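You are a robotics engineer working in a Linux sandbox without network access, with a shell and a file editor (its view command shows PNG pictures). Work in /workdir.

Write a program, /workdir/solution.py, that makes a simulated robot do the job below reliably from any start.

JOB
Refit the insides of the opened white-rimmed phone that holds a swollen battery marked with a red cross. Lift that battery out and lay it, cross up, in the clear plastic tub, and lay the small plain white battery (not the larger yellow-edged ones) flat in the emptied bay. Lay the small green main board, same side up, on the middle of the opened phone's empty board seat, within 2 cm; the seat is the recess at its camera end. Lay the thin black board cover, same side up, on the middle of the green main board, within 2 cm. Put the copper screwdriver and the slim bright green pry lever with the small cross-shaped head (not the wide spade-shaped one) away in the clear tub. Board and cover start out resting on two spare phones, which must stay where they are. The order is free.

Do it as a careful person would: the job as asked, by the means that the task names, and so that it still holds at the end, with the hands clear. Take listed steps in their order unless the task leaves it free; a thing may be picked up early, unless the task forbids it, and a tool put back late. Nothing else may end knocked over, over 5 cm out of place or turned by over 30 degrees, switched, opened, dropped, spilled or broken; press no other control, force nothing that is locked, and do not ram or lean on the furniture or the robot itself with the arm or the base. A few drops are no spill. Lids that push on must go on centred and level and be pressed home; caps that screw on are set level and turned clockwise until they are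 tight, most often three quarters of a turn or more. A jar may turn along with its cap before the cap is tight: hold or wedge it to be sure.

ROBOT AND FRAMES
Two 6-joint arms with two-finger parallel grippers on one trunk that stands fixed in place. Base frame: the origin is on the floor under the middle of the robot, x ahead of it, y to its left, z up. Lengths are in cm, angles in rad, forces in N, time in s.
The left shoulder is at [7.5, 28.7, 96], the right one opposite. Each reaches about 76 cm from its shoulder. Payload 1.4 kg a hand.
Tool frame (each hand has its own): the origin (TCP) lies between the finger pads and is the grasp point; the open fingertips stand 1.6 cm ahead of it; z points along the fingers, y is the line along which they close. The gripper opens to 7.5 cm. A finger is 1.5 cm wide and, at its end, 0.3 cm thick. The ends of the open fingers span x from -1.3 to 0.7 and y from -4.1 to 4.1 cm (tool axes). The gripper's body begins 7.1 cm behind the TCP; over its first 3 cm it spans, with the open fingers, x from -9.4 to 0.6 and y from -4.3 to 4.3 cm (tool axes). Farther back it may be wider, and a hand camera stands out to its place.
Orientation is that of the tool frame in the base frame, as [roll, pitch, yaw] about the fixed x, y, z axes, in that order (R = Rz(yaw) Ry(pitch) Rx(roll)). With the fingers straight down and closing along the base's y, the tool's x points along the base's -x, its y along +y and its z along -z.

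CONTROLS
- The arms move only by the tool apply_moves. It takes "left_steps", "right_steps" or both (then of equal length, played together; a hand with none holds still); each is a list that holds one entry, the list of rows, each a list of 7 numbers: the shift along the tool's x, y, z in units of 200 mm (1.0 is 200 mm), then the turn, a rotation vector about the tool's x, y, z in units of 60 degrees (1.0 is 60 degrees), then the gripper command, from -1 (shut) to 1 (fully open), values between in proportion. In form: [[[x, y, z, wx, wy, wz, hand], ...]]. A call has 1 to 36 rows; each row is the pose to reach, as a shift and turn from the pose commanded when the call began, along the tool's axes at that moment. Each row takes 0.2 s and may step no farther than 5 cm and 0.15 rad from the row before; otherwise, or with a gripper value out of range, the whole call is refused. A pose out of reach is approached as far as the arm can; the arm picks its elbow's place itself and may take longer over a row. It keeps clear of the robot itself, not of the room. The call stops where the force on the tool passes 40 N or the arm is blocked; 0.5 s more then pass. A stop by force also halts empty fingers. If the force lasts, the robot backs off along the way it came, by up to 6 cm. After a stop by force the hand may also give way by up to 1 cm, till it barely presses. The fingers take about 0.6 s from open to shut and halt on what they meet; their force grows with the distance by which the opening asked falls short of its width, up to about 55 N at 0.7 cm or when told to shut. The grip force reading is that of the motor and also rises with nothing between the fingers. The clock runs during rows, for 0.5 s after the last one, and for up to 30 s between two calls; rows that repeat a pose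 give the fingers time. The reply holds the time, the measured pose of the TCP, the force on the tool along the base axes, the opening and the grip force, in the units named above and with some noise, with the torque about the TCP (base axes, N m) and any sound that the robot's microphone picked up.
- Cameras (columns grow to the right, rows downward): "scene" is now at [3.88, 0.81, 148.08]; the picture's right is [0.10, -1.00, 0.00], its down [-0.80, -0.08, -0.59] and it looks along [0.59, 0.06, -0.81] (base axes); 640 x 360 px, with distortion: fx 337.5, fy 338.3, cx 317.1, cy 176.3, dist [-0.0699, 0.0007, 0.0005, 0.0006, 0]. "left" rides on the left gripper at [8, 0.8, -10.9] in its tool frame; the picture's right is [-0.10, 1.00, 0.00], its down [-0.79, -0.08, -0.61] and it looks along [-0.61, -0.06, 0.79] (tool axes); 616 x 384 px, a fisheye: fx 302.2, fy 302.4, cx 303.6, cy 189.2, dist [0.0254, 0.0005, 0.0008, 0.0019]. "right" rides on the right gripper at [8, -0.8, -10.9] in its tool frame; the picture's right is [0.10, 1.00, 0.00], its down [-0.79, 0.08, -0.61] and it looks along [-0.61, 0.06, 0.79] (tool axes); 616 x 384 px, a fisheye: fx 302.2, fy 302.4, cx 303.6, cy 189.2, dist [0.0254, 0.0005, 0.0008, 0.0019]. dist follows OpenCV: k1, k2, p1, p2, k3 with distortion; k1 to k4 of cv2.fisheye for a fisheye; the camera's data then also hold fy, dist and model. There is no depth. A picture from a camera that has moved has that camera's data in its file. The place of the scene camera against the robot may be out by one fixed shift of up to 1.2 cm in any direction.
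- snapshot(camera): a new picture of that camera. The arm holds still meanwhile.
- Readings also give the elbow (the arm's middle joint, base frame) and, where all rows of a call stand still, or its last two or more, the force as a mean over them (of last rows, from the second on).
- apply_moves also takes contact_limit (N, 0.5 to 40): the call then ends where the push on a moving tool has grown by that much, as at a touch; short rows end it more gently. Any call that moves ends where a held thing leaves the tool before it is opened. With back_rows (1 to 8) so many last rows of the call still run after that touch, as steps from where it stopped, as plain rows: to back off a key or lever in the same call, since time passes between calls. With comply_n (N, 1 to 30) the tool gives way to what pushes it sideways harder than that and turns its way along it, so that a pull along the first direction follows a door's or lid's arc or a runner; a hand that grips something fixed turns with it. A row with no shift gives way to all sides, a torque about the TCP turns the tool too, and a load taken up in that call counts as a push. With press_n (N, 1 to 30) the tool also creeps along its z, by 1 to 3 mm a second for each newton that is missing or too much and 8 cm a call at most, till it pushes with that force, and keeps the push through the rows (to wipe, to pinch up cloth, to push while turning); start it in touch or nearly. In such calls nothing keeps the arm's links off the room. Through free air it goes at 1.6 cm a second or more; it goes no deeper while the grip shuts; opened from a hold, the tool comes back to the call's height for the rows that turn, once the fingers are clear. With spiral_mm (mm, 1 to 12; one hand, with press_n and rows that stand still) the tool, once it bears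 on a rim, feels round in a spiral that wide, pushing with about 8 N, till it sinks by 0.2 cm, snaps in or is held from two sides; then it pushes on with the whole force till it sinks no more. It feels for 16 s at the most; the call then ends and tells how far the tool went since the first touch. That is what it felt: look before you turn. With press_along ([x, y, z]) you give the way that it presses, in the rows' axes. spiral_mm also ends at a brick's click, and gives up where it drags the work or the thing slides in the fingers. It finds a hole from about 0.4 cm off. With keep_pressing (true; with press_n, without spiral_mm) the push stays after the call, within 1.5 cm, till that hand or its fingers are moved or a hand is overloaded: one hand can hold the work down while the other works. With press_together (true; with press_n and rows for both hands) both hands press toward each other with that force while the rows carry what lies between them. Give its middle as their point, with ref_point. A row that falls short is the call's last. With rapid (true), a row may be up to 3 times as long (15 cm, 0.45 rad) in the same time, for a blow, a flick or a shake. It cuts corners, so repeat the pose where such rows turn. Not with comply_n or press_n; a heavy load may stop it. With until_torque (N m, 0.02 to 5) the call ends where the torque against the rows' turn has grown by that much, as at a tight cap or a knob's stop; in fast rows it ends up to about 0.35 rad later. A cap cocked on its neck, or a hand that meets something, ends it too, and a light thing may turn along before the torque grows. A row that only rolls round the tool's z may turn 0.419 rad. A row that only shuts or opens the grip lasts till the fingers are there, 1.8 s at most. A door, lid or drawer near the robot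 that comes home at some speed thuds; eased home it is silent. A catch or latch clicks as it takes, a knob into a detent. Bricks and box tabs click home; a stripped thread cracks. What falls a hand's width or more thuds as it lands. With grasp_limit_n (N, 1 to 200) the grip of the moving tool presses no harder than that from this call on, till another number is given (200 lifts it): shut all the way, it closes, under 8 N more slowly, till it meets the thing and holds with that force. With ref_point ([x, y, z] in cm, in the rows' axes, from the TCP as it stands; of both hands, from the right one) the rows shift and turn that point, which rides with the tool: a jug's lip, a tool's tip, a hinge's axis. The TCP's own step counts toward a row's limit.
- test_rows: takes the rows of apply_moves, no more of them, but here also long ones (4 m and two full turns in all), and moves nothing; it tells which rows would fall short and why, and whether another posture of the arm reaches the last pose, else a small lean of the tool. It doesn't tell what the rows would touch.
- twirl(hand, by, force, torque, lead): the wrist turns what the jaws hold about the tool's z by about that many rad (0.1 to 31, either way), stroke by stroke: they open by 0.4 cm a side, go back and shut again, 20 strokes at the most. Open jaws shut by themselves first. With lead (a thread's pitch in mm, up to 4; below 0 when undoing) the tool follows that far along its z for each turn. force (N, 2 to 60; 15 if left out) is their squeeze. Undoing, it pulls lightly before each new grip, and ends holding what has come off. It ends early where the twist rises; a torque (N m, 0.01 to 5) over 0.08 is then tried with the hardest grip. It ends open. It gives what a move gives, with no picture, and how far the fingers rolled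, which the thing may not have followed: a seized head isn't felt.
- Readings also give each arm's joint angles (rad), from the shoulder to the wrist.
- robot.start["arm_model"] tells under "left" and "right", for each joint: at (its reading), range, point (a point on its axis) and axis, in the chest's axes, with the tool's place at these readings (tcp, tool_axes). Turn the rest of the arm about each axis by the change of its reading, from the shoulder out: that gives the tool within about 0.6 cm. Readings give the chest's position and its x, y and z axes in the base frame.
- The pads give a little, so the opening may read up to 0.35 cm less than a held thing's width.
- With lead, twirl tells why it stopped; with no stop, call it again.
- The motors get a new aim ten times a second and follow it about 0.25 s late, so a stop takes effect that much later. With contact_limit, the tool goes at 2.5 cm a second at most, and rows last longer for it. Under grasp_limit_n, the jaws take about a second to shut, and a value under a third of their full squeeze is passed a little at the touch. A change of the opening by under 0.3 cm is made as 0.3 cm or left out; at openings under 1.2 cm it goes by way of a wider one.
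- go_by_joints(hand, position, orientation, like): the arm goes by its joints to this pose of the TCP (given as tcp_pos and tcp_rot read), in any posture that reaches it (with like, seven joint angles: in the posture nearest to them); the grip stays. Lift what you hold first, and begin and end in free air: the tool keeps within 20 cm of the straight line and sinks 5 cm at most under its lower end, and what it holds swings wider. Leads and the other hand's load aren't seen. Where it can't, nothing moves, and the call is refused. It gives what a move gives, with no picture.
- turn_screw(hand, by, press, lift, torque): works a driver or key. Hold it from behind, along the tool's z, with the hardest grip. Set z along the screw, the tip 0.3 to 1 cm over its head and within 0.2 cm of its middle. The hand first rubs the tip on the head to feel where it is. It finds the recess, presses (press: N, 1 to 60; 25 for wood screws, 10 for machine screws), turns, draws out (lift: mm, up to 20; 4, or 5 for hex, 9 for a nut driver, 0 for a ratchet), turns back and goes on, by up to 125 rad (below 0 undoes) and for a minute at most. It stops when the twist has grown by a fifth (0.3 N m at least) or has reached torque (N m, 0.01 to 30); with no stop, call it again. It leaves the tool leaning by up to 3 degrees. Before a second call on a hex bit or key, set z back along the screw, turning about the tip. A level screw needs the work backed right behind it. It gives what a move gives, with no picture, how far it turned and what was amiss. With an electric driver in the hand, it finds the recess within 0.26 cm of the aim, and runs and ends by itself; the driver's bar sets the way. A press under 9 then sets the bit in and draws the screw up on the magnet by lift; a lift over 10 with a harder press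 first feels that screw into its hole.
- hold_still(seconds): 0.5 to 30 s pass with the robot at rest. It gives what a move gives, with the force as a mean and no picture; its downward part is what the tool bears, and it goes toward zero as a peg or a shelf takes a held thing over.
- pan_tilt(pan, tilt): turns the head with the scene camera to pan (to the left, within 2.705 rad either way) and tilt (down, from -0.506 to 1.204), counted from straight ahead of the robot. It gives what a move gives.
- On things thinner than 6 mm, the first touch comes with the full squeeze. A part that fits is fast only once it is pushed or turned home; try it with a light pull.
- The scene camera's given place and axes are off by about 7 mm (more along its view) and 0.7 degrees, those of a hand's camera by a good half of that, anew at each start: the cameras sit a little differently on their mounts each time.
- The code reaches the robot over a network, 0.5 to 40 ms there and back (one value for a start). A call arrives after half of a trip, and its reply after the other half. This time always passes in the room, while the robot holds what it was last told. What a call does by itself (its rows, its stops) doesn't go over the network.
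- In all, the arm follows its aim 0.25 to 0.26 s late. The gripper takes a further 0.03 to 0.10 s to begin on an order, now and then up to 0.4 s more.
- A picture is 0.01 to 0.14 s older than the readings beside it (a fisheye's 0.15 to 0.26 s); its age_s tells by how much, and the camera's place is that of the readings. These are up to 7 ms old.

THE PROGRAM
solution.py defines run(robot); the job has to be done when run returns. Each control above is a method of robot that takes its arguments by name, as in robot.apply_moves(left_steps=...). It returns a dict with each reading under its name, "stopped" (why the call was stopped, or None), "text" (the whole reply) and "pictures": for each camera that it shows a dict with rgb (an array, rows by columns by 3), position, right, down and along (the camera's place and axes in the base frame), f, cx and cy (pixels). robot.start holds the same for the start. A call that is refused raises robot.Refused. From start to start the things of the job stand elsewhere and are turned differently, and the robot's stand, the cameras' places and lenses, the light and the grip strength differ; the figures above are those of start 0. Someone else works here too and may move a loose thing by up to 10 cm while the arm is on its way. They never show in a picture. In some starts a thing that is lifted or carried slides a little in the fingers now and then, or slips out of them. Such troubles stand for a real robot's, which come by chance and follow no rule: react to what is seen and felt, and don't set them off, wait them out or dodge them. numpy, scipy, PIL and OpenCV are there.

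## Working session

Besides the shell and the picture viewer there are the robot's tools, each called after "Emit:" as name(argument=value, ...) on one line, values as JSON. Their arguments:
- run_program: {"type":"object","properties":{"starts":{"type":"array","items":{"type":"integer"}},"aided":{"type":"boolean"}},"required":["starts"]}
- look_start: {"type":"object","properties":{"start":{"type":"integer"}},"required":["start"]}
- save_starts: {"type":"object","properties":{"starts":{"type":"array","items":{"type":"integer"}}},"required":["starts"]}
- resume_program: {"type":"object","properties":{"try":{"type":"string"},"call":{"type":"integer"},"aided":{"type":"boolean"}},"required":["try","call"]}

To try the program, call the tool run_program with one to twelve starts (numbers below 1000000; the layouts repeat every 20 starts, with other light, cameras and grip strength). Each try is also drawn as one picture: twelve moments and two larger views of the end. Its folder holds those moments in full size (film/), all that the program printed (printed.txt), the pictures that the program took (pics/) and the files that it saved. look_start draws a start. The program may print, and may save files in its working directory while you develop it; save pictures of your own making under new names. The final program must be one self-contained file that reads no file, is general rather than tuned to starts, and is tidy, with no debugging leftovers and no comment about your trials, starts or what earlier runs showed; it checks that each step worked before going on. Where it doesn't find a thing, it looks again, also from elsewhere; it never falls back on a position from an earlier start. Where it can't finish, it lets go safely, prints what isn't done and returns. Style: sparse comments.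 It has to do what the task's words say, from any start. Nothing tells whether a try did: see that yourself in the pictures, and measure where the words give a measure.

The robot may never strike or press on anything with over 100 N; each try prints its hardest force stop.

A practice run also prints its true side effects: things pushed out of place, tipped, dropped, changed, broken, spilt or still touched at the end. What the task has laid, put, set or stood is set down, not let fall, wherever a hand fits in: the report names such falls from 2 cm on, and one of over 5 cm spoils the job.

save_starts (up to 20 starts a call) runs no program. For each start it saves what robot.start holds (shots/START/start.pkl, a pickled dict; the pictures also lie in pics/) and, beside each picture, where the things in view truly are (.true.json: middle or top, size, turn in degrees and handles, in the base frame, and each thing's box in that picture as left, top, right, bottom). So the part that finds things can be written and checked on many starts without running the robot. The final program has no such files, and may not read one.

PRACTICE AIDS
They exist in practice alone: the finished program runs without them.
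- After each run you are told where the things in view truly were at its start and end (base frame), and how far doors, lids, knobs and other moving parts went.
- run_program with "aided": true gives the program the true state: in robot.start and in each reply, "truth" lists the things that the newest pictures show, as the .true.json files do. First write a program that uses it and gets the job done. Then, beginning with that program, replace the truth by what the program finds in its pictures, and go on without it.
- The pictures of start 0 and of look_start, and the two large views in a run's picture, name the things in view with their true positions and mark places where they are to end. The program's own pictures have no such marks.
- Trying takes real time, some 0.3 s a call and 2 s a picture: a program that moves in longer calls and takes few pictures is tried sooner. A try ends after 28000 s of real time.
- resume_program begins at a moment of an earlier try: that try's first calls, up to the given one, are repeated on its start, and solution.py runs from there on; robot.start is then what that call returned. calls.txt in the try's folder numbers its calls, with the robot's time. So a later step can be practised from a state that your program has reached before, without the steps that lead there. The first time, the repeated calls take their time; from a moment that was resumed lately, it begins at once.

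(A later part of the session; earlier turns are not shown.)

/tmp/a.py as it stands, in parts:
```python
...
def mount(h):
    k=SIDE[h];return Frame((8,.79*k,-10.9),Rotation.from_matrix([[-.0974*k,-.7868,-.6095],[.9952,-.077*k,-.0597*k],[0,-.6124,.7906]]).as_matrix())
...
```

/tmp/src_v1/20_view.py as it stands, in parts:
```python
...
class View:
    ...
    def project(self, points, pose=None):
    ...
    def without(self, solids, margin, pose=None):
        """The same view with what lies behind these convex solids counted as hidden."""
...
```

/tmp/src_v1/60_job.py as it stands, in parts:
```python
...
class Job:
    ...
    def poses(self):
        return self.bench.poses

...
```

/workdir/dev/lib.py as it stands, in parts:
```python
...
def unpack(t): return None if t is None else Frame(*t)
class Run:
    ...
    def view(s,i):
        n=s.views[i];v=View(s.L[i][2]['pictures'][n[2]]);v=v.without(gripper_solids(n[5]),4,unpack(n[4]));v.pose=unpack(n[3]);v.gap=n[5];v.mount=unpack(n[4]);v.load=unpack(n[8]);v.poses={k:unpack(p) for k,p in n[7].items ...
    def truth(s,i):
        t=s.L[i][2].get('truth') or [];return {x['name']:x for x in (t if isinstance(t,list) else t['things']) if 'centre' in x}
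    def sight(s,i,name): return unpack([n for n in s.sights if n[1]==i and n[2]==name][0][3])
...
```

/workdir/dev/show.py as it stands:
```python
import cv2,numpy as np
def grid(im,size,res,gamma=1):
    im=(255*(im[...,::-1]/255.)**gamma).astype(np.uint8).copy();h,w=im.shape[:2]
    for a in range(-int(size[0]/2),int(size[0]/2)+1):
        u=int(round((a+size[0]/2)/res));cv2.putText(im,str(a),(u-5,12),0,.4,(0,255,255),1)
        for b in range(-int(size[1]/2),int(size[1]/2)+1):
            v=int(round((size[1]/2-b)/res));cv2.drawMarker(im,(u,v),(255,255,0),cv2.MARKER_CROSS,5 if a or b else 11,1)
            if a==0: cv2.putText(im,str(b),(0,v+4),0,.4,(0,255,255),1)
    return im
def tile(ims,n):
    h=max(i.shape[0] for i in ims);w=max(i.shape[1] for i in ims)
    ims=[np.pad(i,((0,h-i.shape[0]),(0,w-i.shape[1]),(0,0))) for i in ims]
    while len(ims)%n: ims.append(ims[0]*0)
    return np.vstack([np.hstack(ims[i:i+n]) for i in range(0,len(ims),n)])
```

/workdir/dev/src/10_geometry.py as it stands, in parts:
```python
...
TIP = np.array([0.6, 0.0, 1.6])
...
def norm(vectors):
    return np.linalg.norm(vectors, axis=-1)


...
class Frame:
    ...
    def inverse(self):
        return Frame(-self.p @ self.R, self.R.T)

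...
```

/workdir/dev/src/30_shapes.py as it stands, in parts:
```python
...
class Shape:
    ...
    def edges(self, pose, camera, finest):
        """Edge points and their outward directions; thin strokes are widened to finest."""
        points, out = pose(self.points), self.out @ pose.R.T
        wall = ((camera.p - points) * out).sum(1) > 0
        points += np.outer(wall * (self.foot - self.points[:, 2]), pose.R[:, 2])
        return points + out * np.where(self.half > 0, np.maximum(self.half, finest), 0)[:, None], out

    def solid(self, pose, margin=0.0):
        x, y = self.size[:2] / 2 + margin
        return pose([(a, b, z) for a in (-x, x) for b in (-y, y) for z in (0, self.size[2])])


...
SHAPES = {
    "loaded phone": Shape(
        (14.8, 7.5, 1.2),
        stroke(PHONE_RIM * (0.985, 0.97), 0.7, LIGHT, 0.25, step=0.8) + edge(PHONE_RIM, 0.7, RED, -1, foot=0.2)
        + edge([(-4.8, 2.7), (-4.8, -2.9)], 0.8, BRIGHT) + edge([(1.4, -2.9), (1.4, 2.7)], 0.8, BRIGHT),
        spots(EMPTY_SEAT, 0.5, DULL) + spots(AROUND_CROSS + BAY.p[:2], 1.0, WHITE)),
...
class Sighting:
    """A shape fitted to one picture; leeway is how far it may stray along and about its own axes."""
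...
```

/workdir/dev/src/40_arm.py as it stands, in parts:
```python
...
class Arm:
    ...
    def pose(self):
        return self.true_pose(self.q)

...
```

View /tmp/a.png

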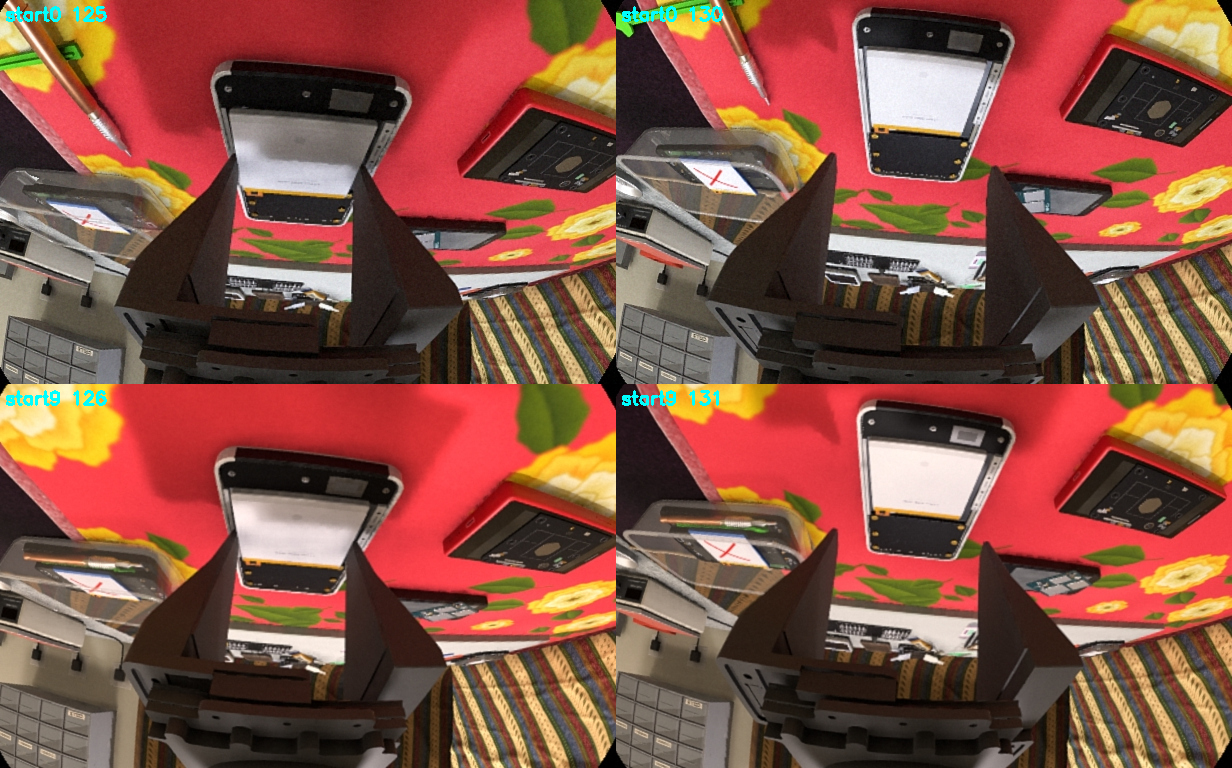

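```bash
cd /workdir/dev; ls ../runs | tr '\n' ' '; cat > b1.py <<'E'
from lib import *
for s in (0,2,5,9,12,13,14):
    r=Run(f'012_start{s}')
    print('start',s, r.truth(0).get('spare battery',{}).get('size'))
    n=0
    for _,i,name,p,score,tag in r.sights:
        if name!='white battery' or i not in r.views or tag=='wide':continue
        T=r.truth(i)
        if 'spare battery' not in T: continue
        v=r.view(i);p=unpack(p);t=T['spare battery']
        b=Sighting(v,SHAPES[name],p,(1,1,1,.08,.08,.1) if tag=='held' else (1,1,1,1e-5,1e-5,.1))
        hand=v.pose@v.mount.inverse()
        line=f'{i} {tag} sc {b.score:.2f} zb {b.pose.p[2]:.2f} true {np.mean(t["foot_top_z"])-.2:.2f} tipz {hand(TIP)[2]:.2f} inhand {(hand.inverse()@b.pose).p}'
        if 'opened phone' in T and norm(np.array(T['opened phone']['centre'])-t['centre'])<5:
            vv=v.without([SHAPES[name].solid(b.pose,.1)],1)
            ph=Sighting(vv,SHAPES['phone'],v.poses['phone']);pl=Sighting(vv,SHAPES['phone'],ph.pose,(1,1,1,1e-5,1e-5,.1))
            line+=f' | ph z {pl.pose.p[2]:.2f} dx flat {(b.pose.p-ph.pose.p)[0]:.2f} level {(b.pose.p-pl.pose.p)[0]:.2f} true {t["centre"][0]-T["opened phone"]["centre"][0]:.2f}'
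            if tag=='near':n=99
        print('  ',line);n+=1
        if n>14:break
E
python b1.py
```

```text
002_start1 003_start8 004_start0 004_start1 004_start19 004_start6 005_start0 005_start1 005_start6 006_start1 006_start6 007_start20 007_start22 007_start23 007_start27 007_start29 007_start30 007_start32 007_start33 007_start34 007_start35 007_start36 007_start39 008_start21 008_start28 009_start1 009_start13 009_start2 009_start4 009_start8 009_start9 010_start1 010_start2 011_start1 011_start2 012_start0 012_start12 012_start13 012_start14 012_start2 012_start3 012_start5 012_start9 start 0 [5.8, 6.9, 0.4]
   89 near sc 0.90 zb 76.02 true 76.00 tipz 81.54 inhand [2.97 0.59 6.59]
   94 near sc 0.92 zb 75.94 true 76.00 tipz 77.10 inhand [ 1.04 -0.06  2.67]
   97 near sc 0.87 zb 75.88 true 76.00 tipz 75.97 inhand [0.56 0.06 1.71]
   102 held sc 0.87 zb 76.58 true 76.70 tipz 76.66 inhand [0.56 0.01 1.71]
   104 held sc 0.84 zb 80.68 true 80.85 tipz 80.85 inhand [0.31 0.02 1.9 ]
   107 held sc 0.81 zb 77.11 true 77.25 tipz 77.25 inhand [0.31 0.   1.89] | ph z 76.00 dx flat -2.00 level -1.99 true -2.20
   114 held sc 0.82 zb 76.55 true 76.75 tipz 76.73 inhand [ 0.27 -0.02  1.95] | ph z 75.96 dx flat -1.87 level -1.92 true -2.10
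   125 held sc 0.83 zb 76.69 true 76.85 tipz 76.85 inhand [0.28 0.03 1.95] | ph z 76.01 dx flat -1.85 level -1.83 true -2.10
   130 near sc 0.70 zb 76.41 true 76.50 tipz 80.86 inhand [2.47 0.16 5.64] | ph z 75.98 dx flat -2.39 level -2.41 true -2.10
start 2 [5.8, 6.9, 0.4]
   97 near sc 0.78 zb 75.82 true 76.00 tipz 81.10 inhand [ 0.07 -0.1   6.87]
   99 near sc 0.70 zb 75.91 true 76.00 tipz 77.15 inhand [ 0.17 -0.01  2.84]
   102 near sc 0.78 zb 75.86 true 76.00 tipz 75.97 inhand [0.12 0.   1.71]
   107 held sc 0.75 zb 77.36 true 77.35 tipz 77.44 inhand [0.18 0.02 1.68]
   109 held sc 0.60 zb 80.89 true 80.90 tipz 80.98 inhand [0.15 0.   1.69]
   111 held sc 0.53 zb 77.62 true 77.60 tipz 77.68 inhand [0.16 0.03 1.66]
   114 held sc 0.64 zb 76.15 true 76.15 tipz 76.23 inhand [ 0.17 -0.    1.69]
   119 near sc 0.73 zb 76.03 true 76.00 tipz 80.23 inhand [0.1  0.5  5.77]
   122 near sc 0.78 zb 75.80 true 76.00 tipz 81.03 inhand [-0.1  -0.09  6.83]
   124 near sc 0.62 zb 75.73 true 76.00 tipz 77.00 inhand [-0.03  0.02  2.87]
   127 near sc 0.63 zb 75.71 true 76.00 tipz 76.08 inhand [-0.04 -0.06  1.97]
   132 held sc 0.59 zb 76.87 true 76.85 tipz 76.96 inhand [0.13 0.01 1.69]
   134 held sc 0.65 zb 78.68 true 78.75 tipz 78.77 inhand [ 0.16 -0.01  1.7 ] | ph z 76.06 dx flat -1.75 level -1.73 true -1.60
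   136 held sc 0.75 zb 77.39 true 77.60 tipz 77.58 inhand [0.08 0.03 1.79] | ph z 76.03 dx flat -1.70 level -1.69 true -1.60
   138 held sc 0.80 zb 76.78 true 76.90 tipz 76.89 inhand [ 0.1  -0.01  1.71] | ph z 76.02 dx flat -1.91 level -1.90 true -1.80
start 5 [5.8, 6.9, 0.4]
   110 near sc 0.83 zb 75.81 true 76.00 tipz 81.32 inhand [-0.08  0.62  7.11]
   112 near sc 0.82 zb 75.83 true 76.00 tipz 80.64 inhand [ 1.59 -0.02  6.3 ]
   114 near sc 0.78 zb 75.87 true 76.00 tipz 77.30 inhand [0.94 0.19 2.99]
   116 near sc 0.75 zb 75.87 true 76.00 tipz 77.04 inhand [ 0.77 -0.04  2.76]
   119 near sc 0.75 zb 75.76 true 76.00 tipz 75.90 inhand [0.69 0.08 1.72]
   124 held sc 0.84 zb 76.76 true 76.90 tipz 76.85 inhand [0.68 0.01 1.68]
   126 held sc 0.71 zb 78.62 true 78.75 tipz 78.71 inhand [0.67 0.01 1.68]
   128 held sc 0.68 zb 77.62 true 77.65 tipz 77.74 inhand [0.68 0.   1.7 ]
   131 held sc 0.73 zb 76.01 true 76.05 tipz 76.12 inhand [0.68 0.01 1.7 ]
   136 near sc 0.83 zb 75.93 true 76.00 tipz 80.09 inhand [1.5  0.3  5.66]
   139 near sc 0.72 zb 75.50 true 76.00 tipz 81.31 inhand [ 1.87 -0.12  7.3 ]
   141 near sc 0.54 zb 75.68 true 76.00 tipz 80.15 inhand [2.42 0.1  5.69]
   144 near sc 0.72 zb 76.02 true 76.00 tipz 77.20 inhand [ 1.04 -0.01  2.69]
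   147 near sc 0.67 zb 75.92 true 76.00 tipz 76.06 inhand [ 0.61 -0.13  1.75]
   152 held sc 0.66 zb 76.95 true 76.85 tipz 77.04 inhand [0.64 0.01 1.68]
start 9 [5.8, 6.9, 0.4]
   96 near sc 0.84 zb 75.81 true 76.00 tipz 81.14 inhand [ 3.42 -0.54  6.14]
   98 near sc 0.89 zb 75.89 true 76.00 tipz 77.28 inhand [1.34 0.13 2.79]
   102 near sc 0.69 zb 75.91 true 76.00 tipz 77.02 inhand [0.86 0.13 2.73]
   105 near sc 0.61 zb 75.92 true 76.00 tipz 76.01 inhand [0.37 0.07 1.83]
   110 held sc 0.78 zb 77.02 true 77.20 tipz 77.17 inhand [0.46 0.01 1.85]
   112 held sc 0.78 zb 80.11 true 80.20 tipz 80.27 inhand [0.46 0.03 1.86] | ph z 76.02 dx flat -2.12 level -2.11 true -2.30
   114 held sc 0.83 zb 77.38 true 77.55 tipz 77.55 inhand [0.44 0.02 1.88] | ph z 76.02 dx flat -2.01 level -1.98 true -2.30
   117 held sc 0.83 zb 76.59 true 76.75 tipz 76.75 inhand [0.44 0.02 1.89] | ph z 75.97 dx flat -2.03 level -2.08 true -2.40
   119 held sc 0.84 zb 76.64 true 76.75 tipz 76.79 inhand [0.45 0.   1.86] | ph z 75.99 dx flat -2.02 level -2.04 true -2.30
   126 held sc 0.80 zb 76.58 true 76.75 tipz 76.74 inhand [0.44 0.02 1.88] | ph z 75.98 dx flat -1.90 level -1.92 true -2.20
   131 near sc 0.70 zb 76.49 true 76.55 tipz 80.18 inhand [2.47 0.41 4.78] | ph z 76.02 dx flat -2.56 level -2.52 true -2.20
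start 12 [5.8, 6.9, 0.4]
   103 near sc 0.85 zb 75.74 true 76.00 tipz 81.23 inhand [0.82 0.59 7.09]
   105 near sc 0.72 zb 75.85 true 76.00 tipz 77.14 inhand [0.11 0.18 2.9 ]
   107 near sc 0.83 zb 75.85 true 76.00 tipz 76.98 inhand [-0.19 -0.01  2.72]
   110 near sc 0.83 zb 75.86 true 76.00 tipz 75.96 inhand [ 0.02 -0.04  1.7 ]
   115 held sc 0.78 zb 76.97 true 77.15 tipz 77.05 inhand [ 0.08 -0.    1.68]
   117 held sc 0.66 zb 80.87 true 80.90 tipz 80.97 inhand [ 0.07 -0.01  1.7 ]
   119 held sc 0.67 zb 77.49 true 77.50 tipz 77.62 inhand [0.04 0.01 1.73]
   122 held sc 0.69 zb 75.98 true 76.05 tipz 76.11 inhand [0.05 0.01 1.73]
   127 near sc 0.73 zb 75.87 true 76.00 tipz 80.64 inhand [0.05 0.14 6.37]
   130 near sc 0.74 zb 75.79 true 76.00 tipz 80.98 inhand [-0.28 -0.03  6.8 ]
   132 near sc 0.69 zb 75.85 true 76.00 tipz 77.19 inhand [-0.11  0.02  2.94]
   135 near sc 0.67 zb 75.95 true 76.00 tipz 76.17 inhand [-0.06  0.05  1.82]
   140 held sc 0.66 zb 77.16 true 77.20 tipz 77.33 inhand [-0.03  0.01  1.76]
   142 held sc 0.77 zb 78.67 true 78.80 tipz 78.79 inhand [ 0.04 -0.02  1.73] | ph z 76.04 dx flat -2.15 level -2.13 true -2.00
   144 held sc 0.73 zb 77.68 true 77.80 tipz 77.81 inhand [ 0.04 -0.03  1.72] | ph z 76.01 dx flat -1.86 level -1.86 true -1.70
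start 13 [5.8, 6.9, 0.4]
   100 near sc 0.77 zb 75.79 true 76.00 tipz 81.01 inhand [ 0.3  -0.35  6.83]
   102 near sc 0.70 zb 75.71 true 76.00 tipz 77.06 inhand [ 0.04 -0.13  2.94]
   105 near sc 0.63 zb 75.69 true 76.00 tipz 75.88 inhand [ 0.03 -0.09  1.79]
   110 held sc 0.78 zb 77.32 true 77.45 tipz 77.43 inhand [0.07 0.01 1.71]
   117 near sc 0.24 zb 75.65 true 76.00 tipz 83.30 inhand [ 0.5  -0.93  9.25]
   119 near sc 0.70 zb 76.00 true 76.00 tipz 80.89 inhand [ 2.5  -0.01  6.1 ]
   121 near sc 0.82 zb 76.03 true 76.00 tipz 77.19 inhand [0.96 0.09 2.71]
   124 near sc 0.58 zb 76.00 true 76.00 tipz 76.09 inhand [0.31 0.04 1.83]
   129 held sc 0.86 zb 77.51 true 77.45 tipz 77.60 inhand [0.75 0.01 1.64]
   131 held sc 0.78 zb 80.41 true 80.50 tipz 80.51 inhand [0.75 0.01 1.65] | ph z 76.01 dx flat -2.19 level -2.19 true -2.10
   133 held sc 0.88 zb 77.37 true 77.55 tipz 77.51 inhand [ 0.71 -0.    1.71] | ph z 75.96 dx flat -1.89 level -1.92 true -1.90
   143 held sc 0.90 zb 76.67 true 76.75 tipz 76.75 inhand [0.76 0.   1.62] | ph z 76.00 dx flat -2.02 level -2.02 true -1.90
   145 held sc 0.87 zb 76.59 true 76.75 tipz 76.76 inhand [0.52 0.01 1.83] | ph z 75.97 dx flat -1.51 level -1.53 true -1.70
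   157 held sc 0.85 zb 76.69 true 76.85 tipz 76.85 inhand [0.52 0.01 1.81] | ph z 75.98 dx flat -1.95 level -1.97 true -2.10
   162 near sc 0.69 zb 76.43 true 76.50 tipz 80.98 inhand [2.64 0.18 5.67] | ph z 76.01 dx flat -2.43 level -2.42 true -2.10
start 14 [5.8, 6.9, 0.4]
   109 near sc 0.75 zb 75.97 true 76.00 tipz 81.32 inhand [ 0.37 -0.44  6.95]
   111 near sc 0.67 zb 76.01 true 76.00 tipz 77.25 inhand [0.13 0.09 2.84]
   114 near sc 0.72 zb 76.06 true 76.00 tipz 76.13 inhand [0.21 0.05 1.67]
   119 held sc 0.72 zb 76.90 true 76.80 tipz 77.02 inhand [0.07 0.01 1.71]
   121 held sc 0.62 zb 80.77 true 80.80 tipz 80.83 inhand [ 0.16 -0.    1.68] | ph z 76.05 dx flat -1.90 level -1.89 true -1.80
   123 held sc 0.64 zb 77.66 true 77.65 tipz 77.74 inhand [0.15 0.01 1.69] | ph z 76.06 dx flat -1.81 level -1.78 true -1.70
   128 held sc 0.69 zb 76.65 true 76.75 tipz 76.76 inhand [0.06 0.   1.71] | ph z 76.04 dx flat -1.85 level -1.82 true -1.70
   133 held sc 0.65 zb 76.60 true 76.70 tipz 76.71 inhand [0.05 0.01 1.72] | ph z 76.05 dx flat -1.79 level -1.76 true -1.80
   138 near sc 0.60 zb 76.03 true 76.35 tipz 80.62 inhand [-0.21  0.26  6.21] | ph z 76.06 dx flat -1.70 level -1.67 true -1.70
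```

```bash
cd /workdir/dev; cat >> lib.py <<'E'
def crop(s,k=4,pad=12,g=.7):
    v=s.view;P,_=s.shape.edges(s.pose,v.pose,0);u=v.project(P);lo=np.maximum(np.floor(u.min(0)-pad),0).astype(int);hi=np.ceil(u.max(0)+pad).astype(int)
    im=(255*(v.rgb[lo[1]:hi[1],lo[0]:hi[0],::-1]/255)**g).astype(np.uint8);im=cv2.resize(im,None,fx=k,fy=k,interpolation=cv2.INTER_CUBIC)
    for p,m,w in zip((u-lo+.5)*k-.5,s.marks,s.shown): cv2.circle(im,(int(round(p[0])),int(round(p[1]))),2,(128,128,128) if not w else (0,255,0) if m>.5 else (255,0,255),-1)
    return im
E
cat show.py; cat > b2.py <<'E'
from lib import *
ims=[]
for s,i in ((0,125),(9,126),(13,143),(13,145),(2,138),(14,133)):
    r=Run(f'012_start{s}');v=r.view(i);b=Sighting(v,SHAPES['white battery'],r.sight(i,'white battery'),(1,1,1,.08,.08,.1))
    ims.append(crop(b,3))
cv2.imwrite('/tmp/a.png',tile(ims,3))
E
python b2.py
```

```text
import cv2,numpy as np
def grid(im,size,res,gamma=1):
    im=(255*(im[...,::-1]/255.)**gamma).astype(np.uint8).copy();h,w=im.shape[:2]
    for a in range(-int(size[0]/2),int(size[0]/2)+1):
        u=int(round((a+size[0]/2)/res));cv2.putText(im,str(a),(u-5,12),0,.4,(0,255,255),1)
        for b in range(-int(size[1]/2),int(size[1]/2)+1):
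            v=int(round((size[1]/2-b)/res));cv2.drawMarker(im,(u,v),(255,255,0),cv2.MARKER_CROSS,5 if a or b else 11,1)
            if a==0: cv2.putText(im,str(b),(0,v+4),0,.4,(0,255,255),1)
    return im
def tile(ims,n):
    h=max(i.shape[0] for i in ims);w=max(i.shape[1] for i in ims)
    ims=[np.pad(i,((0,h-i.shape[0]),(0,w-i.shape[1]),(0,0))) for i in ims]
    while len(ims)%n: ims.append(ims[0]*0)
    return np.vstack([np.hstack(ims[i:i+n]) for i in range(0,len(ims),n)])
```

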